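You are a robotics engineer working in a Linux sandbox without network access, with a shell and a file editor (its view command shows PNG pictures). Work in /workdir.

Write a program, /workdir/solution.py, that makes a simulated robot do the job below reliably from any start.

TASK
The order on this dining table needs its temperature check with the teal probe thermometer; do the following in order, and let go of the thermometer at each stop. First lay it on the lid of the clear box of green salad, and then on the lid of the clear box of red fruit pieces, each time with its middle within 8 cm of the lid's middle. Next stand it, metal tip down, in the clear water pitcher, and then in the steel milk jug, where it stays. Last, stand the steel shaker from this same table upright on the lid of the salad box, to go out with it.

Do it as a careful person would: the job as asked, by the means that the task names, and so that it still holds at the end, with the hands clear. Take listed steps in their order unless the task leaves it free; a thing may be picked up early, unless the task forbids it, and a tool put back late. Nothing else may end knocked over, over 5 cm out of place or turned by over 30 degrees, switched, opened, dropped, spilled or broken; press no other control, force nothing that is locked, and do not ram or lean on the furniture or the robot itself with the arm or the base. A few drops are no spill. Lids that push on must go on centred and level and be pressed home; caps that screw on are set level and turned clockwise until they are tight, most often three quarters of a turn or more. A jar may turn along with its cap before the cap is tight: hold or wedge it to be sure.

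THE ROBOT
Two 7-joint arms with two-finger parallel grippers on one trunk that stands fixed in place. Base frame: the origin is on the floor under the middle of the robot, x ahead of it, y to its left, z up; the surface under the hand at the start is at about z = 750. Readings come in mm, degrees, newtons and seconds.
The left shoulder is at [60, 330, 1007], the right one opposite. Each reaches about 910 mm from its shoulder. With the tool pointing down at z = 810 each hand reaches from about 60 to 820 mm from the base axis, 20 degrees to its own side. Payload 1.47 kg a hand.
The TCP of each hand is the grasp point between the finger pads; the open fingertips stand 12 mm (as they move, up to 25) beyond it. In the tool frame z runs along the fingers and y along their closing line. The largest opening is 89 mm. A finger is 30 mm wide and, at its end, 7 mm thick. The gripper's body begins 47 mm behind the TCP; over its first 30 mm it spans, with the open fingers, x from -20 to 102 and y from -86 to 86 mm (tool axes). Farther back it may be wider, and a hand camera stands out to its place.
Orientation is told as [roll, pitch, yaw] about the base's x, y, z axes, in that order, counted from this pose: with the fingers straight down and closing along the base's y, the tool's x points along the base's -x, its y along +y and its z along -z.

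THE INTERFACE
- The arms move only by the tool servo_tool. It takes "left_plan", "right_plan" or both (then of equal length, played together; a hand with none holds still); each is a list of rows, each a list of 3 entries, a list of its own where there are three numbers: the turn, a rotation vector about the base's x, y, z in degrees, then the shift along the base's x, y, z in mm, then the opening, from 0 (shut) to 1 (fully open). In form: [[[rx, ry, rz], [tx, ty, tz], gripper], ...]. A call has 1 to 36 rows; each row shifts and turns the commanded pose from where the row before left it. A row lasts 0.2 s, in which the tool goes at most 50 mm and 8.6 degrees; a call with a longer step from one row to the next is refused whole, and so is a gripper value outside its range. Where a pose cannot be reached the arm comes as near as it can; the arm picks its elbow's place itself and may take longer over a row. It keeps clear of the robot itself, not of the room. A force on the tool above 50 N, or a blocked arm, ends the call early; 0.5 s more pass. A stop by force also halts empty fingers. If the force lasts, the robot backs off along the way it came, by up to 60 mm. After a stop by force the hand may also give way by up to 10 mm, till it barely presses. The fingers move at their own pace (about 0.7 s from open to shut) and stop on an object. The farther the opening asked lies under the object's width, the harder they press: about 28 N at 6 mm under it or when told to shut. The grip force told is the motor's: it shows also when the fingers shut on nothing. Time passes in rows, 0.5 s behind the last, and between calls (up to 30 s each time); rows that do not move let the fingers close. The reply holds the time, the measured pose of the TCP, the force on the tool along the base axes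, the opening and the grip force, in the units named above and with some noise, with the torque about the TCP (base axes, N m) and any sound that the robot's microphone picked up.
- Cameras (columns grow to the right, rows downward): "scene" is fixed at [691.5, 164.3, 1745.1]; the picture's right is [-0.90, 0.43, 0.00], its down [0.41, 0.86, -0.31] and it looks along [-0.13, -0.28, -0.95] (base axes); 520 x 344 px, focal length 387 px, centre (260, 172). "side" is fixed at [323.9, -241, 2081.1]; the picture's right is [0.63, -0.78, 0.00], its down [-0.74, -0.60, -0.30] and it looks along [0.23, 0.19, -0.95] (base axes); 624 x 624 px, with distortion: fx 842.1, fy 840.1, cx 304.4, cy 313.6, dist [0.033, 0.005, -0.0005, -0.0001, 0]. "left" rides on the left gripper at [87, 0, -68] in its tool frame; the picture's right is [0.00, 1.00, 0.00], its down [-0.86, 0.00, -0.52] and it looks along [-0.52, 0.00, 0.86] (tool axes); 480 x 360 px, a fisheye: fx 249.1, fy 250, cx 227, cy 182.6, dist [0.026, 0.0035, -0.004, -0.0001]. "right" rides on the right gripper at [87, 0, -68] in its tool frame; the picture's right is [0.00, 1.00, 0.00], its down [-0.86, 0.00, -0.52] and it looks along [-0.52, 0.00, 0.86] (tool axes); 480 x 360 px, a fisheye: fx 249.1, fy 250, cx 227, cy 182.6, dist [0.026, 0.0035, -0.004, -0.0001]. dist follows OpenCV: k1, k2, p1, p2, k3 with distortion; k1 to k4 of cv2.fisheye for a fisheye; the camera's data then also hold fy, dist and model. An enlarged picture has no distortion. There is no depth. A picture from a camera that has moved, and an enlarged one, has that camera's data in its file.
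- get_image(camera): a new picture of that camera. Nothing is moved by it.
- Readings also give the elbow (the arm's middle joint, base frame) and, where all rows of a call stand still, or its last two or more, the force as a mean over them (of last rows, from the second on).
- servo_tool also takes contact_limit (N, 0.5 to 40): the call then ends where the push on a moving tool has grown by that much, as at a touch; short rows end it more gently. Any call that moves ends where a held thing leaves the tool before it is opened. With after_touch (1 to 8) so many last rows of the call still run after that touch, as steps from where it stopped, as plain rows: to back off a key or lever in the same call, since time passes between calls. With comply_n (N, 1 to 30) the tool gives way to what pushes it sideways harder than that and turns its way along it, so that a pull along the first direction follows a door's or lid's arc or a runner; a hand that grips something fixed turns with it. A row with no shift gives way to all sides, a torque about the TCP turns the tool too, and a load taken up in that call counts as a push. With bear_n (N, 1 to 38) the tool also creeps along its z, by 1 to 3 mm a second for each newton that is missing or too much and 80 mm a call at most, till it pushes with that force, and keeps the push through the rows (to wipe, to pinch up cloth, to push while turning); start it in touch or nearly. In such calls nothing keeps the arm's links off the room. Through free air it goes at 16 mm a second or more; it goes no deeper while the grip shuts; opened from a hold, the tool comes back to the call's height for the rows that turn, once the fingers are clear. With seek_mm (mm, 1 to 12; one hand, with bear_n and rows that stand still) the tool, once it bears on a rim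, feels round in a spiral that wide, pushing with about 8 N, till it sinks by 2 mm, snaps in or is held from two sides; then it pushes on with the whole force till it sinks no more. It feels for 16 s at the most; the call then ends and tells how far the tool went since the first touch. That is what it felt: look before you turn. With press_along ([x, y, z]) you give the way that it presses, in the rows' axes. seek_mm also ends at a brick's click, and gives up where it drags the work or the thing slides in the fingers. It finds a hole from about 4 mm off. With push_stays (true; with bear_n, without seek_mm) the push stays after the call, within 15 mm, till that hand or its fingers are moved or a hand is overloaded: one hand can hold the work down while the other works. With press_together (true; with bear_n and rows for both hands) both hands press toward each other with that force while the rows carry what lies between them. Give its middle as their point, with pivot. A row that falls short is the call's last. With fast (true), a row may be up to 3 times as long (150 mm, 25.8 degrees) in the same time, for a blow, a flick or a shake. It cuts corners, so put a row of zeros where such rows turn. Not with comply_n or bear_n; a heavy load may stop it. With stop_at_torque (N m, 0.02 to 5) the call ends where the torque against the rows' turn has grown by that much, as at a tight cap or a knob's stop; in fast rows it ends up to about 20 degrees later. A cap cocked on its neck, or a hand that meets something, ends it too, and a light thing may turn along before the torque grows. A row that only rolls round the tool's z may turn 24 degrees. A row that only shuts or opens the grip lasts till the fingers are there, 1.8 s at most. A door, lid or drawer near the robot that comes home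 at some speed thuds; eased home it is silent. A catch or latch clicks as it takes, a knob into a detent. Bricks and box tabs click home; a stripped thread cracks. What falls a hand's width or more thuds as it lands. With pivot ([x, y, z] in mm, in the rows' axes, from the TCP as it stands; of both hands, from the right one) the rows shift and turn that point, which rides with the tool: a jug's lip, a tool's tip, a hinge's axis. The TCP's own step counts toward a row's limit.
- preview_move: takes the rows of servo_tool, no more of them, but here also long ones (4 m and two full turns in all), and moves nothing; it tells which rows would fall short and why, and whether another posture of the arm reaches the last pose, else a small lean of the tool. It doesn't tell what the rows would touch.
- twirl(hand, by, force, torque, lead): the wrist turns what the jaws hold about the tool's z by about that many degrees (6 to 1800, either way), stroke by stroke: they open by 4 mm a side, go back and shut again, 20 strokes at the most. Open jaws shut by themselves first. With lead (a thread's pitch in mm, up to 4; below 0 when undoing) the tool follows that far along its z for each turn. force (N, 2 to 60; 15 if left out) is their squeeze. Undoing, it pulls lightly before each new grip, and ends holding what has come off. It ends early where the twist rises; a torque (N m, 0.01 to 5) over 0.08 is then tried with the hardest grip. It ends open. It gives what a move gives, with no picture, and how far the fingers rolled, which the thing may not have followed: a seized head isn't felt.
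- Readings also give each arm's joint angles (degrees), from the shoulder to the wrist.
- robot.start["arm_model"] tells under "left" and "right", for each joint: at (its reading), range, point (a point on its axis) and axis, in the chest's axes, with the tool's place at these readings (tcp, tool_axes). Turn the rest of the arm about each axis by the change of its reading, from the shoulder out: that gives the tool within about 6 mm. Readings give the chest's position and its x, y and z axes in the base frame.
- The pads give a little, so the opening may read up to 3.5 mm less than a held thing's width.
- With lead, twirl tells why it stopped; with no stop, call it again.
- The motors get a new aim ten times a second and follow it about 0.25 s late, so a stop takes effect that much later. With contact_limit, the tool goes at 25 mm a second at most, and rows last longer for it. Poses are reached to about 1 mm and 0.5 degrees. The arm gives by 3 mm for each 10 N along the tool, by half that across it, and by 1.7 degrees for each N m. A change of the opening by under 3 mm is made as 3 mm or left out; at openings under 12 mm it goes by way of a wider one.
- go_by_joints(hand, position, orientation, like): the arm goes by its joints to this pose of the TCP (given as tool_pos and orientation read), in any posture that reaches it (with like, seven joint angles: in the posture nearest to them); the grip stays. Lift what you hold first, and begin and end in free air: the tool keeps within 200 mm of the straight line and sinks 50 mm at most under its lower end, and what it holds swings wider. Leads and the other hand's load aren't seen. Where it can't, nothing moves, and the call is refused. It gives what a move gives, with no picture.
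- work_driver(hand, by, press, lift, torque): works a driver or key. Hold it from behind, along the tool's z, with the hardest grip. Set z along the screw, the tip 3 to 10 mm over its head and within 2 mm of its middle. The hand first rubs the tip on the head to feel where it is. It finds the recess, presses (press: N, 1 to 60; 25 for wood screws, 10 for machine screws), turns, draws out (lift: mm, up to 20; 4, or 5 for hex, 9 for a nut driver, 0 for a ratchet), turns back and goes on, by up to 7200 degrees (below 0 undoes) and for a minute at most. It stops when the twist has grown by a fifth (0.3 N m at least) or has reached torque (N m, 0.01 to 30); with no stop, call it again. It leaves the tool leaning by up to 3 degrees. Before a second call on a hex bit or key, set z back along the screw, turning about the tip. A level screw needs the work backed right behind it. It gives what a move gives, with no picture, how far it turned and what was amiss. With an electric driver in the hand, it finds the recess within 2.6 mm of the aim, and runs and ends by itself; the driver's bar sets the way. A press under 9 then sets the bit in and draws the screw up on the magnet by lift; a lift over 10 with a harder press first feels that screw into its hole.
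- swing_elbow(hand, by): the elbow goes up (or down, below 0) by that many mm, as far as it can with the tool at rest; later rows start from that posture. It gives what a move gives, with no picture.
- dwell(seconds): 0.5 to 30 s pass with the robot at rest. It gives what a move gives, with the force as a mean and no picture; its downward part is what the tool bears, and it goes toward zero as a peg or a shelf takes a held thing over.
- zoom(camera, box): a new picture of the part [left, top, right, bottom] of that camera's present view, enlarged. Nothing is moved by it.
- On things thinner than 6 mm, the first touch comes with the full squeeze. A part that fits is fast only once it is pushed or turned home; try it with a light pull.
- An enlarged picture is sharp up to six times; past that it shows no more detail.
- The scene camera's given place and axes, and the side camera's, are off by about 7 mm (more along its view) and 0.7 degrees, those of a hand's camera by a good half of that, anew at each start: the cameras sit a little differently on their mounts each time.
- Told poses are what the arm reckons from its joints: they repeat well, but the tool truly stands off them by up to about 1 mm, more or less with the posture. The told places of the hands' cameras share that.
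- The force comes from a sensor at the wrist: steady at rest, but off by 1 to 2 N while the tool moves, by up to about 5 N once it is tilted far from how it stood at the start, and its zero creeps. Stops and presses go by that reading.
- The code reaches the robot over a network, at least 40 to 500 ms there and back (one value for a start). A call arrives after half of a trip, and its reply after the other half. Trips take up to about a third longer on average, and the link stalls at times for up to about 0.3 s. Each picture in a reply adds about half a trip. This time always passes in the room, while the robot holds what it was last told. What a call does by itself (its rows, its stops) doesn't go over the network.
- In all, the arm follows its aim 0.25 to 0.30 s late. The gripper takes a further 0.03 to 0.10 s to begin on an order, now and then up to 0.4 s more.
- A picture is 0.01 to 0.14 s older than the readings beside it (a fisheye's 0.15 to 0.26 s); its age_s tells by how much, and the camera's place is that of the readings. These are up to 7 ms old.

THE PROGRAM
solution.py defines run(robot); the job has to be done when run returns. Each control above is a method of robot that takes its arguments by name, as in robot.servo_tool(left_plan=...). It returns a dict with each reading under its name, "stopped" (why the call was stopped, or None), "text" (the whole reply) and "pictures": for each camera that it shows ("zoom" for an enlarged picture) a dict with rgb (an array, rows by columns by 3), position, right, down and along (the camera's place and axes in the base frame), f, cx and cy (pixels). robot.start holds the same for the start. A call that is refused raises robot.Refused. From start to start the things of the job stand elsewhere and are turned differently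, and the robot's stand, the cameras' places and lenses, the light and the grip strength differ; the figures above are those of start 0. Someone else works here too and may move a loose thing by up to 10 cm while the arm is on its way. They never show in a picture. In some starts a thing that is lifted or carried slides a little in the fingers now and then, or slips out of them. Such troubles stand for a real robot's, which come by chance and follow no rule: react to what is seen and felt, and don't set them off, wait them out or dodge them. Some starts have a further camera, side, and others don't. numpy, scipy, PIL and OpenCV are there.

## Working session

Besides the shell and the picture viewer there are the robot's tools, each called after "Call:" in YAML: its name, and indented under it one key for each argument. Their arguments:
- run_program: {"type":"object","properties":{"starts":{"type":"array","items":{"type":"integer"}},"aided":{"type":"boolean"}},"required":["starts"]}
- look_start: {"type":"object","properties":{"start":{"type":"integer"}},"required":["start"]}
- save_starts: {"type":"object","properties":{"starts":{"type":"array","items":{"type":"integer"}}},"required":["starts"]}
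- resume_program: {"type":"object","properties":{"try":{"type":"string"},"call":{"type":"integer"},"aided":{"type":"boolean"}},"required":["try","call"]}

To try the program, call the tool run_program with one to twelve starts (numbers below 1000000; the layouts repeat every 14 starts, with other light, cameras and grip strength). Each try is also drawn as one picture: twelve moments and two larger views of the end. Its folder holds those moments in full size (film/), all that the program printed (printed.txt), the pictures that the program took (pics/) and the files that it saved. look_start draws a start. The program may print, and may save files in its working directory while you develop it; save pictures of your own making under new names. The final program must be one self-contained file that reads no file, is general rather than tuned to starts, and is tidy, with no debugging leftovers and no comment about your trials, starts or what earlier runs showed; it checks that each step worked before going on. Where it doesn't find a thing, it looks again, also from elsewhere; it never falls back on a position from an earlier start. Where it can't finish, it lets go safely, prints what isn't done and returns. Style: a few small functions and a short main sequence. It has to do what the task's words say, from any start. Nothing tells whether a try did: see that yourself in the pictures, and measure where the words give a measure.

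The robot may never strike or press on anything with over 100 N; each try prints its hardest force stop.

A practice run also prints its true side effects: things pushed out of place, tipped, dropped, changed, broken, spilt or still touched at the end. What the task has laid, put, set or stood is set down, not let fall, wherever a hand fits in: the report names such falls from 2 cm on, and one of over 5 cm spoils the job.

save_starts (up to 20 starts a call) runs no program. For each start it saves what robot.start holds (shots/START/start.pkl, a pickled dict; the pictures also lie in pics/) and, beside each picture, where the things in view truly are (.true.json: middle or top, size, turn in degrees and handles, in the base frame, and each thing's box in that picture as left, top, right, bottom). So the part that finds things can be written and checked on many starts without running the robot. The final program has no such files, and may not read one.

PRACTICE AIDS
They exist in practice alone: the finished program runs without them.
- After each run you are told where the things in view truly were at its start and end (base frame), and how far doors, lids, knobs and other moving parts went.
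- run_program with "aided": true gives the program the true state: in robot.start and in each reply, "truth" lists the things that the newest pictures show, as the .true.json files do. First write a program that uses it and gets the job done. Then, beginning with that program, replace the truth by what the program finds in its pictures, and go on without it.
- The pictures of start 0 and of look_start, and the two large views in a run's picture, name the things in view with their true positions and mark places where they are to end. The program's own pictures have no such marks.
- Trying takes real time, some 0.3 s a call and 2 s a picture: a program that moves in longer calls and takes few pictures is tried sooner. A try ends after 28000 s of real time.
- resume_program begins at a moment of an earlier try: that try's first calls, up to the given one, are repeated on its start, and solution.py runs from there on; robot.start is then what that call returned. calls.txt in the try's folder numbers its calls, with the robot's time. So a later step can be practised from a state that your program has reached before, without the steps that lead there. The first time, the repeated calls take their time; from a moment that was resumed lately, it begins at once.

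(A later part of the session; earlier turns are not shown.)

```bash
cd /workdir && ls && cat main.py
```

```text
aided_main.py
c0.txt
c1.txt
cal1.py
cal2.py
cal3.py
cal4.py
chain.py
cov.py
data.py
dbg.py
drop.py
drop2.py
e0.txt
e1.txt
end0.pkl
end1.pkl
end1.py
end2.py
end3.py
end4.py
end5.py
end6.py
endf0.pkl
endf1.pkl
ev.py
ev1.py
ev10.py
ev11.py
ev12.py
ev13.py
ev14.py
ev14b.py
ev15.py
ev16.py
ev17.py
ev18.py
ev19.py
ev2.py
ev20.py
ev3.py
ev4.py
ev5.py
ev6.py
ev7.py
ev8.py
ev9.py
fing.pkl
geo.py
holds.pkl
holds2.pkl
lay.pkl
layouts.py
lean.py
lg.py
m0.txt
m1.py
m1.txt
m2.py
main.py
main_v13.py
main_v15.py
main_v21.py
main_v26.py
main_v27.py
main_v28.py
main_v29.py
main_v30.py
main_v31.py
main_v32.py
main_v33.py
main_v34.py
main_v35.py
main_v36.py
mk11.py
mk12.py
mk18.py
mk20.py
mklay.py
mont.py
motion.py
mp.py
mv1.py
mv10.py
mv2.py
mv3.py
mv4.py
mv5.py
mv6.py
mv6_0.pkl
mv6_1.pkl
mv7.py
mv8.py
mv8_0.pkl
mv8_1.pkl
mv9.py
n0.txt
n1.txt
nohold.py
odd.sh
ov.py
ov2.py
peek.py
pics
rp.py
runs
seq.py
sheet.py
shots
solution.py
st5.py
start0
stills.pkl
stops.py
swing.pkl
t1.py
t2.py
t3.py
t4.py
tab.py
testplan.py
topple.py
toppled.pkl
truecam.pkl
v
verify.py
vis0.py
vis1.py
vision.py
wedge.py
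worlds14.pkl
"""Temperature check of a table order: lay and stand the thermometer at four stops, then set the shaker on the salad.

A pose is (x, y, z, azimuth, tilt) in mm and degrees: its z axis leans by tilt from straight down toward the azimuth,
and its y axis stays level. The z axis runs along a hand's fingers, from the thermometer's grip to its tip, and down
through all other things. Their origins are the middle of the grip, of the shaker's cap, of a lid and of a rim.
"""
import cv2
import numpy as np
from scipy.spatial.transform import Rotation

THINGS = "salad box", "fruit box", "shaker", "water pitcher", "milk jug", "thermometer"
SALAD, FRUIT, SHAKER, PITCHER, JUG, PROBE = THINGS
ASIDE, EDGEWISE, TOPPLED = "table", "thermometer on its narrow side", "shaker on its side"
SHAPES = {name: [name] for name in (*THINGS, TOPPLED)} | {PROBE: [PROBE, EDGEWISE]}
STEPS = [(PROBE, SALAD), (PROBE, FRUIT), (PROBE, PITCHER), (PROBE, JUG), (SHAKER, SALAD)]

TABLE, LID = 750.0, 810.0
VESSEL = {PITCHER: (52.0, 60.0, 160.0), JUG: (51.0, 49.0, 150.0)}  # radius of foot, radius of rim, height
TIP = 180.0  # from the middle of the thermometer's grip to its tip
REST = {PROBE: 10.0, EDGEWISE: 16.0, SHAKER: 109.0, TOPPLED: 32.0}  # height of the origin over what the thing rests on
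WIDE = 88.9
OPEN = {PROBE: 54.0, SHAKER: WIDE}
HELD = {PROBE: (1.5, 37.0), SHAKER: (55.0, 77.0)}
LOAD = {PROBE: np.array([(0, 0, z, 17) for z in (-40, -15, 15, 40)] + [(0, 0, z, 4) for z in range(70, 181, 22)], float),
        SHAKER: np.array([(0, 0, 0, 33), (0, 0, 45, 33), (0, 0, 80, 40)], float)}  # as balls: x, y, z, radius

SIDE = {"left": 1, "right": -1}
REACH = 636.0  # from shoulder to wrist
STATION = (350, 450, 1120, -50, 62)  # hand poses are the left hand's; the right one mirrors them
LOOKOUTS = [[(400, 200, 1160, 0, 25), (650, 170, 1130, 0, 33), STATION],
            [(480, 320, 1150, -25, 35), (720, 260, 1110, -15, 40), (350, 150, 1170, 0, 15), STATION]]


class Trouble(Exception):
    """The job can't go on."""


# ---------------------------------------------------------------- poses

def unit(v):
    return v / (np.linalg.norm(v, axis=-1, keepdims=True) + 1e-9)


def grid(*ranges):
    return np.stack(np.meshgrid(*ranges, indexing="ij"), -1).reshape(-1, len(ranges)).astype(float)


def heading(degrees):
    return np.stack([np.cos(np.radians(degrees)), np.sin(np.radians(degrees))], -1)


def wrap(degrees, middle=0.0):
    return (degrees - middle + 180) % 360 - 180 + middle


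def apart(a, b):
    return np.linalg.norm(a[..., :2] - b[..., :2], axis=-1)


def axes(pose):
    (c, s), (ct, st) = (np.moveaxis(heading(pose[..., k]), -1, 0) for k in (3, 4))
    return np.stack([np.stack(v, -1) for v in ((ct * c, ct * s, st), (s, -c, 0 * c), (st * c, st * s, -ct))], -1)


def place_points(pose, local):
    return pose[..., None, :3] + local @ np.swapaxes(axes(pose), -1, -2)


def compose(pose, offset):
    offset = np.asarray(offset, float)
    return np.concatenate([pose[..., :3] + (axes(pose) @ offset[..., :3, None])[..., 0], pose[..., 3:] + offset[..., 3:]], -1)


def along(pose, distance):
    return compose(pose, [0, 0, distance, 0, 0])


def raised(pose, height):
    return pose + [0, 0, height, 0, 0]


def relative(pose, other):
    return np.array([*(other - pose)[:3] @ axes(pose), *(other - pose)[3:]])


def holding(thing, hold):
    """The pose of a hand that has the thing at the offset hold."""
    return compose(thing - [0, 0, 0, *hold[3:]], [*-hold[:3], 0, 0])


def flipped(pose):
    """The same pose, rolled half a turn about its z axis."""
    return pose * [1, 1, 1, 1, -1] + [0, 0, 0, 180, 0]


def line(way, step):
    """Poses along the way, at most step mm and step / 4 degrees apart."""
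    poses = [way[0]]
    for a, b in zip(way, way[1:]):
        length = max(np.linalg.norm((b - a)[:3]), 4 * np.linalg.norm((b - a)[3:]))
        poses += list(np.linspace(a, b, int(length / step) + 2)[1:])
    return np.array(poses)


def stands(pose):
    return np.abs(pose[..., 4]) < 65


def is_caught(pose):
    """Whether the thermometer is up at a vessel's rim with its tip off the bottom."""
    return pose[2] > LID + 40 and along(pose, TIP)[2] > TABLE + 25


# ---------------------------------------------------------------- seeing

def edge(a, b, count, face=(0, 0, 1), other=(0, 0, -1), rounding=0.0):
    """Rows of an outline: a point, its direction, the normals of the two faces that meet there, and their rounding."""
    a, b = np.array(a, float), np.array(b, float)
    return [[*(a + (b - a) * (i + 0.5) / count), *unit(b - a), *face, *other, rounding] for i in range(count)]


def polyline(corners, count):
    return [row for a, b in zip(corners, corners[1:]) for row in edge(a, b, count)]


def ring(radius, depth, end=None):
    """A circle that shows all round, or one on a solid cylinder: round its top (end = -1), its side (0) or its foot (1)."""
    return [[radius * c, radius * s, depth, -s, c, 0, *((0, 0, 1, 0, 0, -1) if end is None else (c, s, 0, 0, 0, end)), 0]
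            for c, s in heading(np.arange(0, 360, 15))]


def rod(a, b, radius, count):
    across = np.array([0, 1.0, 0])
    up = np.cross(unit(np.subtract(b, a)), across)
    return [row for i, j in grid([-1, 1], [-1, 1]) for row in edge(a, b, count, i * across, j * up, radius)]


def block(half, rounding, counts):
    half, e = np.subtract(half, rounding), np.eye(3)
    faces = [(k, i * e[k - 1], j * e[k - 2]) for k in range(3) for i, j in grid([-1, 1], [-1, 1])]
    return [row for k, a, b in faces for row in edge((a + b - e[k]) * half, (a + b + e[k]) * half, counts[k], a, b, rounding)]


def disc(radius, depth):
    return np.array(ring(radius, depth))[::2, :3]


FINGER = np.array([(15, 52.8, -22), (15, 51.8, 0), (15, 51.8, 11.8), (15, 44.6, 11.8), (-14, 44.5, 11.6), (-14, 44.5, -25)])
FINGERS = polyline(FINGER, 6) + polyline(FINGER * [1, -1, 1], 6)
STEM = rod((0, 0, 58), (0, 0, 176), 2, 8)
NECK = rod((0, 0, 60), (0, 0, 100), 2, 6)
HANDLE = rod((62, 0, 19), (95, 0, 23), 8, 5) + rod((103.5, 0, 50), (103.5, 0, 100), 7.5, 4)
SQUARE = polyline([(53, 53, 7), (-53, 53, 7), (-53, -53, 7), (53, -53, 7), (53, 53, 7)], 8)
CONTENTS = grid([-27, 0, 27], [-27, 0, 27], [30])
CAP = ring(30.6, -14, -1) + ring(29.5, 6, 0)
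BELLY = ring(33, 109, 1) + [row for z in range(30, 91, 10) for row in rod((0, 0, z - 5), (0, 0, z + 5), 21 + z / 6, 1)]
OUTLINE = {SALAD: SQUARE, FRUIT: SQUARE, SHAKER: CAP, TOPPLED: CAP + BELLY,
           PITCHER: ring(59, 11) + ring(58, 24) + ring(51, 101), JUG: ring(45.5, 3),
           PROBE: block((8.6, 15, 54.3), 5.5, (2, 4, 6)) + rod((0, 0, 58), (0, 0, 176), 2, 3),
           EDGEWISE: block((15, 8.6, 54.3), 5.5, (4, 2, 6)) + rod((0, 0, 58), (0, 0, 176), 2, 3)}
GRIP = np.linspace(-48, 48, 6)
# A colour with the points that show it, then a colour with the points that should not show it.
COLOURED = {SALAD: [("green", CONTENTS), ("green", disc(85, 30))], FRUIT: [("red", CONTENTS), ("green", CONTENTS)],
            SHAKER: [("dark", disc(23, -10)), ("dark", disc(42, -10))],
            TOPPLED: [("dark", disc(20, -5)), ("dark", grid([0], [-45, 45], [-20, 0, 20]))],
            PROBE: [("teal", grid([0], [-9, 9], GRIP)), ("teal", grid([0], [-26, 26], [-40, 0, 40]))],
            EDGEWISE: [("teal", grid([-8, 8], [0], GRIP)), ("teal", grid([0], [-26, 26], [-40, 0, 40]))]}
SURE = {SALAD: 0.55, FRUIT: 0.55, SHAKER: 0.52, TOPPLED: 0.8, PITCHER: 1.7, JUG: 1.7, PROBE: 0.9}  # least evidence for a find
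LIKELY = {SALAD: 0.17, FRUIT: 0.45, SHAKER: 0.52, PITCHER: 0.9, JUG: 1.2}  # and for a move, if the old place is bare


def blur(image, sigma):
    return cv2.GaussianBlur(image, (0, 0), sigma)


def ramp(value, low, high):
    return np.clip((value - low) / (high - low), 0, 1).astype(np.float32)


class View:
    """A picture with its camera, the directions of its edges and maps of the things' colours."""

    def __init__(self, picture, shift=np.zeros(3)):
        self.picture, self.frame = picture, np.array([picture[k] for k in ("right", "down", "along")], float)
        self.eye = picture["position"] + shift @ self.frame
        rgb = blur(picture["rgb"].astype(np.float32), 0.7)
        gx, gy = (cv2.Sobel(np.log(rgb + 25), -1, *order) for order in ((1, 0), (0, 1)))
        xx, yy, xy = (blur((a * b).sum(2), 0.7) for a, b in ((gx, gx), (gy, gy), (gx, gy)))
        self.edges = np.dstack([yy - xx, -2 * xy]) / (blur(xx + yy, 2) + 3 * np.median(xx + yy) + 1e-6)[..., None]
        grey = rgb.mean(2)
        low, high = np.percentile(grey[grey < 245], [65, 95])
        r, g, b = np.moveaxis(rgb / np.median(rgb[(grey >= low) & (grey <= high)], 0), -1, 0)
        self.colours = {"teal": ramp((np.minimum(g, 1.15 * b) - r) / (g + 0.05), 0.12, 0.3),
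                        "green": ramp((np.minimum(g, 3 * g - 2 * r) - b) / (g + 0.05), 0.15, 0.35),
                        "red": ramp((r - np.maximum(g, b)) / (r + 0.05), 0.15, 0.35), "dark": ramp(g, 0.7, 0.5)}

    def project(self, points):
        x, y, z = np.moveaxis(((points - self.eye) @ self.frame.T).astype(np.float32), -1, 0)
        p, r = self.picture, np.hypot(x, y) + 1e-6
        fisheye = p.get("model") == "fisheye"
        angle = np.arctan2(r, z) if fisheye else r / np.maximum(z, 1)
        terms = list(p.get("dist", []))[:4 if fisheye else 2]
        scale = angle * np.polyval(np.float32(terms[::-1] + [1]), angle * angle) / r
        return np.stack([p["cx"] + p["f"] * scale * x, p["cy"] + p.get("fy", p["f"]) * scale * y], -1).astype(np.float32)

    def edge_match(self, outline, poses):
        """How well the picture's edges follow the outline, for each of the poses."""
        points, runs, face, other, rounding = np.split(np.array(outline), [3, 6, 9, 12], 1)
        rays = np.einsum("nji,nj->ni", axes(poses), self.eye - poses[:, :3])[:, None] - points
        shown = (np.einsum("nki,ki->nk", rays, face) > 0) != (np.einsum("nki,ki->nk", rays, other) > 0)
        if rounding.any():
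            out = unit(np.cross(runs, rays))
            points = points + rounding * out * np.sign((out * (face + other)).sum(-1, keepdims=True))
        pixels = self.project(place_points(poses, points))
        a, b = np.moveaxis(unit(self.project(place_points(poses, points + runs)) - pixels), -1, 0)
        edges = cv2.remap(self.edges, pixels, None, cv2.INTER_LINEAR)
        return ((edges[..., 0] * (a * a - b * b) + edges[..., 1] * 2 * a * b) * shown).sum(1) / np.maximum(shown.sum(1), 1)

    def colour_match(self, shape, poses):
        share, wrong = (cv2.remap(self.colours[c], self.project(place_points(poses, points)), None, cv2.INTER_LINEAR).mean(1)
                        for c, points in COLOURED[shape])
        return np.maximum(share - 0.8 * wrong, 0)

    def match(self, shape, poses):
        edges = self.edge_match(OUTLINE[shape], poses)
        return self.colour_match(shape, poses) * (edges + 0.25) if shape in COLOURED else edges

    def stem_match(self, shape, poses):
        """How well the thermometer's stem shows as a line with no edges beside it, as far as its grip is in view."""
        left, stem, right = (self.edge_match(STEM + NECK, compose(poses, [0, y, 0, 0, 0])) for y in (-7, 0, 7))
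        return (stem - (left + right) / 2) * np.minimum(self.match(shape, poses), 0.6)


def total(views, measure, what, poses):
    """A measure of the poses, summed over the views."""
    poses = np.atleast_2d(poses)
    return np.concatenate([sum(measure(v, what, poses[i:i + 2000]) for v in views) for i in range(0, len(poses), 2000)])


def climb(score, spread, rounds=14, count=200):
    """The offset with the best score, found by drawing ever closer samples."""
    random = np.random.default_rng(0)
    mean, steps = np.zeros(len(spread)), np.diag(spread)
    for _ in range(rounds):
        tries = mean + random.standard_normal((count, len(steps))) @ steps
        best = tries[np.argsort(-score(tries))[:count // 10]]
        mean, steps = best.mean(0), (best - mean) / np.sqrt(len(best))
    return mean


def camera_shift(view, score, step):
    """How far a camera sits off its told place. score rates shifts of what it sees."""
    rate = lambda shifts: score(np.pad(-shifts @ view.frame, ((0, 0), (0, 2))))
    shifts = step * grid(range(-13, 14), range(-13, 14), range(-18, 19, 2))
    start = shifts[np.argmax(rate(shifts))]
    return start + climb(lambda d: rate(start + d), [step, step, 2 * step])


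def hand_camera_shift(pictures):
    """From the open fingers, which stay dark in the brightest of several pictures. The hand stands at pose zero."""
    ahead, right = unit(np.array([-0.5175, 0, -0.8557])), np.array([0, -1.0, 0])
    view = View(dict(pictures[0], rgb=np.max([p["rgb"] for p in pictures], 0), position=np.array([86.5, 0, 68]),
                     right=right, down=np.cross(ahead, right), along=ahead))
    return camera_shift(view, lambda moves: view.edge_match(FINGERS, moves), 1.0)


def scene_camera_shift(picture, world):
    view = View(picture)
    return camera_shift(view, lambda moves: sum(view.match(name, at + moves) for name, at in world.items()), 3.5)


def leaning_in(vessel, at):
    """Poses of a thermometer that leans on the rim, with its tip on the bottom or caught higher up on the far wall."""
    caught, radius = at * [1, 1, 1, 0, 0] + grid([0], [0], [6], range(0, 360, 10), range(40, 65, 6)), VESSEL[vessel][1] - 2
    caught[:, :2] -= radius * heading(caught[:, 3])
    caught = compose(caught, np.outer(2 * radius / heading(caught[:, 4])[:, 1] - TIP, [0, 0, 1, 0, 0]))
    return np.vstack([spots(PROBE, vessel, at, 3)[:36], caught])


def guesses(name, world, span):
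    """The poses in which a thing might rest: anywhere on the table, or within span of where it was."""
    step = 5 if name in (PITCHER, JUG, SHAKER) else 10
    xs, ys = range(230, 1020, step), range(-470, 471, step)
    near, tops = range(-50, 51, step), {n: at * [1, 1, 1, 0, 0] for n, at in world.items()}
< truncated lines 417-694 >
...1:], lack
    return best


def is_placed(world, name, target):
    at, place = world[name], world[target]
    if target in VESSEL:
        return stands(at) and apart(along(at, TIP), place) < 65 and not is_caught(at)
    level = abs(at[2] - LID - REST[name]) < 10 and abs(at[4] - (90 if name == PROBE else 0)) < 10
    return level and (apart(along(at, 62.5), place) < 65 if name == PROBE else apart(at, place) < 25)


# ---------------------------------------------------------------- moving

class Rig:
    """The robot's arms and cameras, in terms of poses and views."""

    def __init__(self, robot):
        self.robot, self.state = robot, robot.start
        self.opening = {hand: 1.0 for hand in SIDE}
        self.shifts = {}

    def picture(self, camera):
        return self.robot.get_image(camera=camera)["pictures"][camera]

    def view(self, camera):
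        return View(self.picture(camera), self.shifts[camera])

    def look(self):
        return [self.view(camera) for camera in self.shifts]

    def rotation(self, hand):
        return Rotation.from_euler("xyz", self.state[hand + "_orientation"], degrees=True).as_matrix() * [-1, 1, -1]

    def pose(self, hand):
        r = self.rotation(hand)
        yaw = np.degrees(np.arctan2(r[0, 1], -r[1, 1]))
        tilt = np.degrees(np.arctan2(r[:2, 2] @ heading(yaw), -r[2, 2]))
        return unwound(hand, np.array([*self.state[hand + "_tool_pos"], yaw, tilt]))

    def is_at(self, hand, pose, slack=4):
        return np.abs(unwound(hand, pose) - self.pose(hand)).max() < slack

    def holds(self, hand, name):
        return HELD[name][0] < self.state[hand + "_width"] < HELD[name][1] and "left the tool" not in str(self.state["stopped"])

    def rows(self, hand, way, step):
        path = line([self.pose(hand)] + [unwound(hand, pose) for pose in way], step)
        frames = np.array([self.rotation(hand), *axes(path[1:])])
        turns = Rotation.from_matrix(frames[1:] @ np.swapaxes(frames[:-1], 1, 2)).as_rotvec(degrees=True)
        return [[turn.tolist(), shift.tolist(), self.opening[hand]] for turn, shift in zip(turns, np.diff(path[:, :3], axis=0))]

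    def reaches(self, hand, *way):
        rows = next(r for r in (self.rows(hand, way, step) for step in (30, 45, 70, 110, 200)) if len(r) <= 36)
        return "fall short" not in self.robot.preview_move(**{hand + "_plan": rows})["text"]

    def move(self, hand, *way, step=25, touch=None):
        """Go along the way, with touch only till the push grows by that many newtons. Tells whether the hand arrived."""
        rows = self.rows(hand, way, min(step, 10) if touch else step)
        for i in range(0, len(rows), 36):
            self.state = self.robot.servo_tool(**{hand + "_plan": rows[i:i + 36]}, **({"contact_limit": touch} if touch else {}))
            if self.state["stopped"]:
                return False
        return self.is_at(hand, way[-1])

    def attempt(self, control, **arguments):
        try:
            self.state = control(**arguments)
        except self.robot.Refused:
            return False
        return True

    def fly(self, hand, pose):
        """Bring an empty hand to the pose, high over everything and in the arm's plain posture."""
        now, high = self.pose(hand), unwound(hand, overhead(hand, pose, 1100))
        if self.is_at(hand, pose):
            return True
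        if now[2] < 1070:
            self.move(hand, overhead(hand, now, 1000), overhead(hand, now, 1100))
        side = float(bearing(hand, high))
        angles = Rotation.from_matrix(axes(high) * [-1, 1, -1]).as_euler("xyz", degrees=True)
        self.attempt(self.robot.go_by_joints, hand=hand, position=high[:3].tolist(), orientation=angles.tolist(),
                     like=[-SIDE[hand] * side, 0, 0, 100, 0, 60, side - float(high[3])])
        return self.is_at(hand, pose) or self.reaches(hand, high, pose) and self.move(hand, high, pose)

    def park(self, hand):
        self.fly(hand, mirrored(hand, STATION))

    def raise_elbow(self, hand):
        return self.attempt(self.robot.swing_elbow, hand=hand, by=250)

    def jaws(self, hand, width):
        self.opening[hand] = width / WIDE
        self.state = self.robot.servo_tool(**{hand + "_plan": [[[0, 0, 0], [0, 0, 0], self.opening[hand]]]})

    def back_off(self, hand):
        self.move(hand, along(self.pose(hand), -90), touch=8)

    def let_go(self, hand, name):
        self.jaws(hand, OPEN[name])
        self.back_off(hand)

    def set_down(self, hand, name):
        """Lower the thing straight down till it touches, and leave it there."""
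        self.move(hand, raised(self.pose(hand), -400), touch=4)
        self.let_go(hand, name)


# ---------------------------------------------------------------- the job

def survey(rig, world, wanted):
    """Look over the table and note where the things are; look again from elsewhere if a wanted one doesn't show."""
    for hand in SIDE:
        rig.jaws(hand, WIDE)
    for lookouts in LOOKOUTS:
        pictures = {hand: [] for hand in SIDE}
        for pose in lookouts:
            for hand in SIDE:
                rig.fly(hand, mirrored(hand, pose))
            for hand in SIDE:
                pictures[hand].append(rig.picture(hand))
        rig.shifts = rig.shifts or {hand: hand_camera_shift(pictures[hand]) for hand in SIDE}
        views = [View(picture, rig.shifts[hand]) for hand in SIDE for picture in pictures[hand]]
        for name in THINGS:
            at = find(views, name, world)
            if at is not None:
                world[name], wanted = at, wanted - {name}
        if not wanted:
            rig.shifts["scene"] = scene_camera_shift(rig.picture("scene"), world)
            return
    raise Trouble("I can't find the " + " and the ".join(sorted(wanted)))


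def note_moves(views, world, skip):
    """Note the things that show clearly in another place than before. Tells whether there were any."""
    moved, slack = False, grid(range(-4, 5, 2), range(-4, 5, 2), [0], [-4, 0, 4], [0])
    for name in [n for n in LIKELY if n != skip]:
        at = find(views, name, world, 130, LIKELY)
        if at is not None and apart(at, world[name]) > 12:
            new, old = (total(views, View.edge_match, OUTLINE[name], pose + slack).max() for pose in (at, world[name]))
            if new > 1.6 * old:
                world[name], moved = at, True
    return moved


def seek(rig, world, name):
    """Find a thing anew: from where the hands are, or else by a survey."""
    views = rig.look()
    note_moves(views, world, name)
    at = find(views, name, world)
    if at is None:
        survey(rig, world, {name})
    else:
        world[name] = at


def go_to_grasp(rig, world, name, target, spent):
    """Bring a hand over the thing for the best grasp that is within reach and unlike the spent ones."""
    for hand, grip, hold in plans(world, name, target):
        if len(spent) > 30 or any(hand == h and np.abs(grip - g).max() < 9 for h, g in spent):
            continue
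        rig.park("left" if hand == "right" else "right")
        above, ready, _ = approach(hand, grip)
        lifted = grip + clear_shift(name, world[name])
        if (rig.is_at(hand, ready, 25) or rig.fly(hand, above)) and rig.reaches(hand, ready, grip, lifted):
            return hand, grip, hold
        spent.append((hand, grip))
    return None


def is_still_at(view, name, at):
    """Whether the hand's own camera shows the thing where it is about to be gripped."""
    for shape in SHAPES[TOPPLED if name == SHAKER and not stands(at) else name]:
        offset = climb(lambda d: view.edge_match(OUTLINE[shape], compose(at, d)), [2, 2, 2, 0, 0])
        now = compose(at, offset)[None]
        if np.linalg.norm(offset) < 8 and view.edge_match(OUTLINE[shape], now) > 0.6 and view.colour_match(shape, now) > 0.15:
            return True
    return False


def find_close(views, name, world):
    """The pose of a thing that a hand is about to take, or None. For a lying shaker the nearest view has to do."""
    if name == PROBE or stands(world[name]):
        return find(views, name, world, 150)
    at = fit(views, TOPPLED, world[name])
    return at if is_still_at(min(views, key=lambda view: np.linalg.norm(view.eye - at[:3])), name, at) else None


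def pick_up(rig, world, name, hand, grip, hold):
    """Take the thing, looking on the way whether it is still there. Tells whether the hand has it."""
    rig.jaws(hand, OPEN[name])
    if not rig.move(hand, along(grip, -90), touch=6):
        rig.back_off(hand)
        return False
    views = rig.look()
    planned, seen = compose(grip, hold), find_close(views, name, world)
    if note_moves(views, world, name) or seen is None or np.linalg.norm((seen - planned)[:3]) > 12:
        return False
    world[name], seen = seen, flipped(seen) if planned[4] < 0 else seen.copy()
    seen[3] = planned[3] if name == SHAKER and stands(seen) else wrap(seen[3], planned[3])
    if np.abs(seen - planned)[3:].max() > 10:
        return False
    grip, out_of_sight = holding(seen, hold), np.linalg.norm(hold[:3]) > 70 or name == SHAKER and hold[0] < -30
    if rig.move(hand, along(grip, -60), grip, touch=5) and (out_of_sight or is_still_at(rig.view(hand), name, seen)):
        rig.jaws(hand, 0)
        if rig.holds(hand, name):
            rig.move(hand, grip + clear_shift(name, seen), step=15)
        if rig.holds(hand, name):
            return True
    rig.let_go(hand, name)
    return False


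def carry(rig, world, hand, name, hold, goals):
    """Carry the thing to just over the first of the goals that the arm can reach, and return that goal."""
    for goal in goals:
        end = unwound(hand, holding(goal, hold))
        way = carry_way(world, hand, name, hold, rig.pose(hand), end + clear_shift(name, goal))
        if way and (rig.reaches(hand, *way, end) or rig.raise_elbow(hand) and rig.reaches(hand, *way, end)):
            return goal if rig.holds(hand, name) and rig.move(hand, *way) else None
    return None


def lower(rig, hand, name, hold, goal):
    """Lower the thing till it touches. Tells whether that was at the goal; if not, it is lifted again."""
    end = holding(goal, hold)
    hover = end + clear_shift(name, goal)
    early = 15 if name == PROBE and stands(goal) else 42  # a thing may hang lower than planned, or meet a vessel's rim
    rig.move(hand, hover, raised(end, 45), raised(end, 9), touch=4)
    if rig.holds(hand, name) and rig.pose(hand)[2] < end[2] + early:
        rig.move(hand, end, raised(end, -12), step=1.5, touch=3)
        if rig.state["stopped"] and rig.holds(hand, name):
            return True
    rig.move(hand, hover, touch=15)
    return False


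def seen_hold(rig, views, hand, hold):
    """How the thermometer sits in the hand: near to how it was taken, unless it has clearly slid."""
    pose, shape = rig.pose(hand), PROBE if rig.state[hand + "_width"] > 26 else EDGEWISE

    def score(holds):
        poses = compose(pose, np.atleast_2d(holds))
        return sum(view.match(shape, poses) + view.edge_match(STEM, poses).clip(0) / 2 for view in views)

    holds = hold + grid(range(-12, 13, 4), [0], range(-12, 13, 4), [0], range(-12, 13, 4))
    same, slid = (start + climb(lambda d: score(start + d) - 0.006 * (d * d).sum(1), [2, 1, 2, 1, 2])
                  for start in (hold, holds[np.argmax(score(holds))]))
    return slid if score(slid) > 1.15 * score(same) else same


def put_down(rig, world, name, target, hand, grip, hold):
    """Set the held thing down at the target, or else where it was or on the table. Tells whether it is at the target."""
    origin, taken, missed = compose(grip, hold), hold, []
    for back in [False] * 6 + [True] * 2:
        goals, scores = placings(world, hand, name, ASIDE if back else target, hold)
        goals = [goals[k] for k in np.argsort(-scores) if np.isfinite(scores[k])]
        goals = [g for g in goals if all(apart(g, m) > 100 or abs(wrap(g[3] - m[3])) > 25 for m in missed)][:12:2]
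        goal = carry(rig, world, hand, name, hold, [origin] * (back and name == PROBE) + goals)
        if goal is not None and not back:
            views, planned = rig.look(), hold
            hold = seen_hold(rig, views, hand, taken) if target in VESSEL else hold
            if note_moves(views, world, name) or np.abs(hold - planned).max() > 5:
                continue
        if goal is not None and lower(rig, hand, name, hold, goal):
            world[name] = flipped(goal) if goal[4] < 0 else goal
            rig.let_go(hand, name)
            return not back
        missed += goals[:1] if goal is None else [goal]
        rig.state = rig.robot.dwell(seconds=1.5)
        if not rig.holds(hand, name):
            rig.let_go(hand, name)
            return False
    rig.set_down(hand, name)
    return False


def transfer(rig, world, name, target):
    """Put a thing at the target. If no grasp leads there, it is first left where it can be taken in a better way."""
    spent, dead_ends = [], 0
    for attempt in range(1, 16):
        for stop in [target] + [PITCHER] * (target == JUG) + [ASIDE]:
            plan = go_to_grasp(rig, world, name, stop, spent)
            if plan:
                break
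        if plan:
            put = pick_up(rig, world, name, *plan) and put_down(rig, world, name, stop, *plan)
            seek(rig, world, name)
            if put and is_placed(world, name, target):
                return
            spent.append(plan[:2])
        else:
            spent, dead_ends = [], dead_ends + 1
        if dead_ends > 2:
            raise Trouble(f"I can't get hold of the {name} where it is")
        if not plan or attempt % 4 == 0:
            survey(rig, world, {name})
    raise Trouble(f"the {name} doesn't stay at the {target}")


def confirm(rig, world, name, target):
    """See with the hands clear that a thing is still at its target, and put it back if it isn't."""
    for hand in SIDE:
        rig.park(hand)
    seek(rig, world, name)
    if not is_placed(world, name, target):
        transfer(rig, world, name, target)


def clear_hands(rig):
    """Set down whatever is still held and bring both hands away from the table."""
    for hand in SIDE:
        for name in HELD:
            if rig.opening[hand] == 0 and rig.holds(hand, name):
                rig.set_down(hand, name)
        rig.park(hand)


def run(robot):
    rig, world = Rig(robot), {}
    left = STEPS
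    try:
        survey(rig, world, set(THINGS))
        for done, (name, target) in enumerate(STEPS):
            left = STEPS[done:]
            transfer(rig, world, name, target)
        for name, target in STEPS[-2:]:
            left = [(name, target)]
            confirm(rig, world, name, target)
    except (Trouble, robot.Refused) as trouble:
        print(f"Stopped: {trouble}. Not done: " + ", ".join(f"{name} to the {target}" for name, target in left))
    finally:
        clear_hands(rig)
```

```bash
cd /workdir && cat dbg.py; cat verify.py; cat seq.py; cat lg.py; tail -5 solution.py
```

```text
# ---- debug tail
import pickle as _pk, time as _tm
_N = open("notes.txt", "w"); _LOG = []; _TRUE = {}; _RIG = []
def _note(*a): print(*a, file=_N, flush=True)
def _r(v): return None if v is None else np.round(np.asarray(v, float), 1).tolist()
_AGE = {}
def _truth(ts):
    for t in ts or []:
        if "centre" not in t: continue
        n = {"probe thermometer": PROBE, "oregano shaker": SHAKER}.get(t["name"], t["name"]); c = np.array(t["centre"], float)
        _AGE[n] = len(_LOG)
        if n == PROBE:
            d = unit(c - t["handles"][0]); _TRUE[n] = np.array([*(c - 62.5 * d), np.degrees(np.arctan2(d[1], d[0])), np.degrees(np.arccos(-d[2]))])
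        elif n == SHAKER: _TRUE[n] = np.array([c[0], c[1], c[2] + 44, 0, t.get("tilt", 0)])
        elif n in VESSEL:
            d = unit(np.array(t["handles"][0][:2]) - c[:2]); _TRUE[n] = np.array([*(c[:2] - 29 * d), c[2] + VESSEL[n][2] / 2, np.degrees(np.arctan2(d[1], d[0])), 0])
        elif n in (SALAD, FRUIT): _TRUE[n] = np.array([c[0], c[1], LID, t["yaw"], 0])
def _picture(self, camera):
    q = self.robot.get_image(camera=camera); _truth(q.get("truth")); p = q["pictures"][camera]; p["id"] = len(_LOG)
    _LOG.append(dict(cam=camera, pic=p, truth=q.get("truth"), true=dict(_TRUE), poses={h: self.pose(h) for h in SIDE}, clock=self.state["clock"])); _RIG[:] = [self]
    return p
Rig.picture = _picture
_CALLS = []
def _wrap(name, show):
    f = globals()[name]
    def g(*a):
        t = _tm.time(); pre = show(a, None, True); out = f(*a); s = show(a, out, False)
        if s: _note(s, "(%.1fs)" % (_tm.time() - t))
        return out
    globals()[name] = g
def _sfind(a, out, pre):
    if pre or len(a) > 4: return
    views, name = a[:2]; _CALLS.append(dict(f="find", ids=[v.picture.get("id") for v in views], name=name, world=dict(a[2]), span=a[3:] and a[3], out=out))
    s = "    find %s %s %s" % (name, [v.picture.get("id") for v in views], _r(out))
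    if out is not None:
        s += " ev %s" % np.round([max(float(v.match(k, out[None])[0]) for k in SHAPES[name]) for v in views], 2).tolist()
        if name in _TRUE and _AGE[name] >= views[0].picture["id"]:
            d = out - _TRUE[name]; d[3] = 0 if name == SHAKER else (d[3] + 45) % 90 - 45 if name in (SALAD, FRUIT) else wrap(d[3]); s += " err %s%s" % (_r(d), " BAD" * int(np.abs(d).max() > 8))
    return s
_wrap("find", _sfind)
_wrap("go_to_grasp", lambda a, o, pre: None if pre else "%s -> %s: %s t=%.0f" % (a[2], a[3], o and (o[0], _r(o[1]), _r(o[2])), a[0].state["clock"]))
_wrap("pick_up", lambda a, o, pre: None if pre else "  pick %s width %s" % (o, a[0].state[a[3] + "_width"]))
def _sstill(a, o, pre):
    if pre: return
    _CALLS.append(dict(f="still", ids=[a[0].picture.get("id")], name=a[1], at=a[2], out=o))
    return "    still %s [%s]" % (o, a[0].picture.get("id"))
_wrap("is_still_at", _sstill)
_wrap("carry", lambda a, o, pre: None if pre else "  carry %s width %s" % (_r(o), a[0].state[a[2] + "_width"]))
def _slower(a, o, pre):
    rig, hand, name, hold, goal = a
    if pre:
        _CALLS.append(dict(f="hover", ids=list(range(len(_LOG) - 3, len(_LOG))), name=name, hand=hand, hold=hold, pose=rig.pose(hand), goal=goal))
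        if name == SHAKER and name in _TRUE: _note("    true shaker tilt", _TRUE[name][4])
        if name in _TRUE and name == PROBE and _AGE[name] >= len(_LOG) - 3 and np.abs(_LOG[-1]["poses"][hand] - rig.pose(hand)).max() < 3:
            h = rig.pose(hand); T = _TRUE[name] if abs(wrap(_TRUE[name][3] - h[3])) < 90 else flipped(_TRUE[name]); d = relative(h, T) - hold; d[3] = wrap(d[3]); _note("    true slide", _r(d))
        return
    return "  lower %s off %s" % (o, _r(rig.pose(hand) - unwound(hand, holding(goal, hold))))
_wrap("lower", _slower)
_wrap("seen_hold", lambda a, o, pre: None if pre or np.abs(o - a[3]).max() <= 5 else "    SLID %s" % _r(o - a[3]))
_W = {}
def _smoves(a, o, pre):
    if pre: _W.clear(); _W.update(a[1]); return
    return "\n".join("    MOVED %s %s -> %s true %s" % (n, _r(_W[n]), _r(a[1][n]), _r(_TRUE.get(n))) for n in _W if a[1][n] is not _W[n])
_wrap("note_moves", _smoves)
_wrap("is_placed", lambda a, o, pre: None if pre else "  placed %s" % o)
_mv = Rig.move
def _move(self, hand, *way, **k):
    ok = _mv(self, hand, *way, **k)
    if not ok and k.get("step") != 1.5: _note("    move", hand, "short by", _r(unwound(hand, way[-1]) - self.pose(hand)), str(self.state["stopped"])[:110], self.state[hand + "_width"], "t", self.state["clock"])
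    return ok
Rig.move = _move
_re = Rig.reaches
def _reaches(self, hand, *way):
    ok = _re(self, hand, *way)
    if not ok: _note("    no reach", hand, _r(way[-1]))
    return ok
Rig.reaches = _reaches
def _attempt(self, control, **k):
    try: self.state = control(**k)
    except self.robot.Refused as x:
        _note("    refused", k, str(x)[:160]); return False
    return True
Rig.attempt = _attempt
_run = run
def run(robot):
    try: _run(robot)
    finally: _pk.dump(dict(log=_LOG, calls=_CALLS, shifts=_RIG[0].shifts), open("log.pkl", "wb"))
import sys,glob,os
os.environ['OMP_NUM_THREADS']='1'
from rp import *
from multiprocessing import Pool
def one(d):
    calls=[l.split()[3] for l in open(f'runs/{d}/calls.txt') if l[0].isdigit()]
    I=ids(d); k=0; out=[]; ims=[]
    sh,w=setup(d)
    for j,c in enumerate(calls):
        if c!='get_image': continue
        i=I[k]; k+=1
        if calls[j-2:j+1]==['get_image']*3 and calls[j-6:j-2]==['servo_tool']*4 and (calls[j-7]!='go_by_joints'):
            V=views(d,i); at=find(V,PROBE,w); s=f'{i}:none'
            if at is not None:
                if stands(at):
                    v=min(VESSEL,key=lambda v:apart(along(at,TIP),w[v])); s=f'{i}:{v[:5]} tip off {apart(along(at,TIP),w[v]):.0f} z {along(at,TIP)[2]:.0f}'
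                else:
                    b=min((SALAD,FRUIT),key=lambda v:apart(along(at,62.5),w[v])); s=f'{i}:{b[:5]} off {apart(along(at,62.5),w[b]):.0f} z {at[2]:.0f}'
            out.append(s); im=cv2.resize(cv2.imread(f'runs/{d}/pics/{i:03d}_scene.png'),(320,212),interpolation=cv2.INTER_AREA); cv2.putText(im,f'{d[-3:]} {i}',(3,14),0,0.5,(0,255,255),1); ims.append(im)
    print(d,' | '.join(out),flush=True)
    ims=(ims+[ims[0]*0]*6)[:6]
    return np.hstack(ims)
if __name__=='__main__':
    D=[p.split('/')[1] for p in sorted(glob.glob(f'runs/{sys.argv[1]}_start*'))]
    with Pool(os.cpu_count()) as P: R=P.map(one,D,1)
    cv2.imwrite('/tmp/ver_a.png',np.vstack(R[:6]))
    if len(R)>6: cv2.imwrite('/tmp/ver_b.png',np.vstack(R[6:]))
import sys,glob
for f in sorted(glob.glob(f'runs/{sys.argv[1]}*/calls.txt')):
    print(f.split('/')[1],''.join({'servo_tool':'s','get_image':'I','go_by_joints':'j','preview_move':'p','dwell':'D','swing_elbow':'E'}[l.split()[3]] for l in open(f) if l[0].isdigit()))
from ov import *
D=load(sys.argv[1],sys.argv[2]); ims=[]
for i in range(int(sys.argv[3]),min(int(sys.argv[4]),len(D['log']))):
    e=D['log'][i]; print(i,e['cam'],[e['poses'][h].round(0).tolist() for h in SIDE],[(t['centre'],t.get('tilt')) for t in e['truth'] if 'shaker' in t['name'] and 'centre' in t])
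    im=cv2.resize(e['pic']['rgb'][...,::-1],(400,300)); cv2.putText(im,str(i),(3,14),0,0.5,(0,255,255),1); ims.append(im)
ims+=[0*ims[0]]*(-len(ims)%4)
cv2.imwrite('/tmp/x.png',np.vstack([np.hstack(ims[i:i+4]) for i in range(0,len(ims),4)]))
_run = run
def run(robot):
    try: _run(robot)
    finally: _pk.dump(dict(log=_LOG, calls=_CALLS, shifts=_RIG[0].shifts), open("log.pkl", "wb"))
STEPS = STEPS[4:]
```

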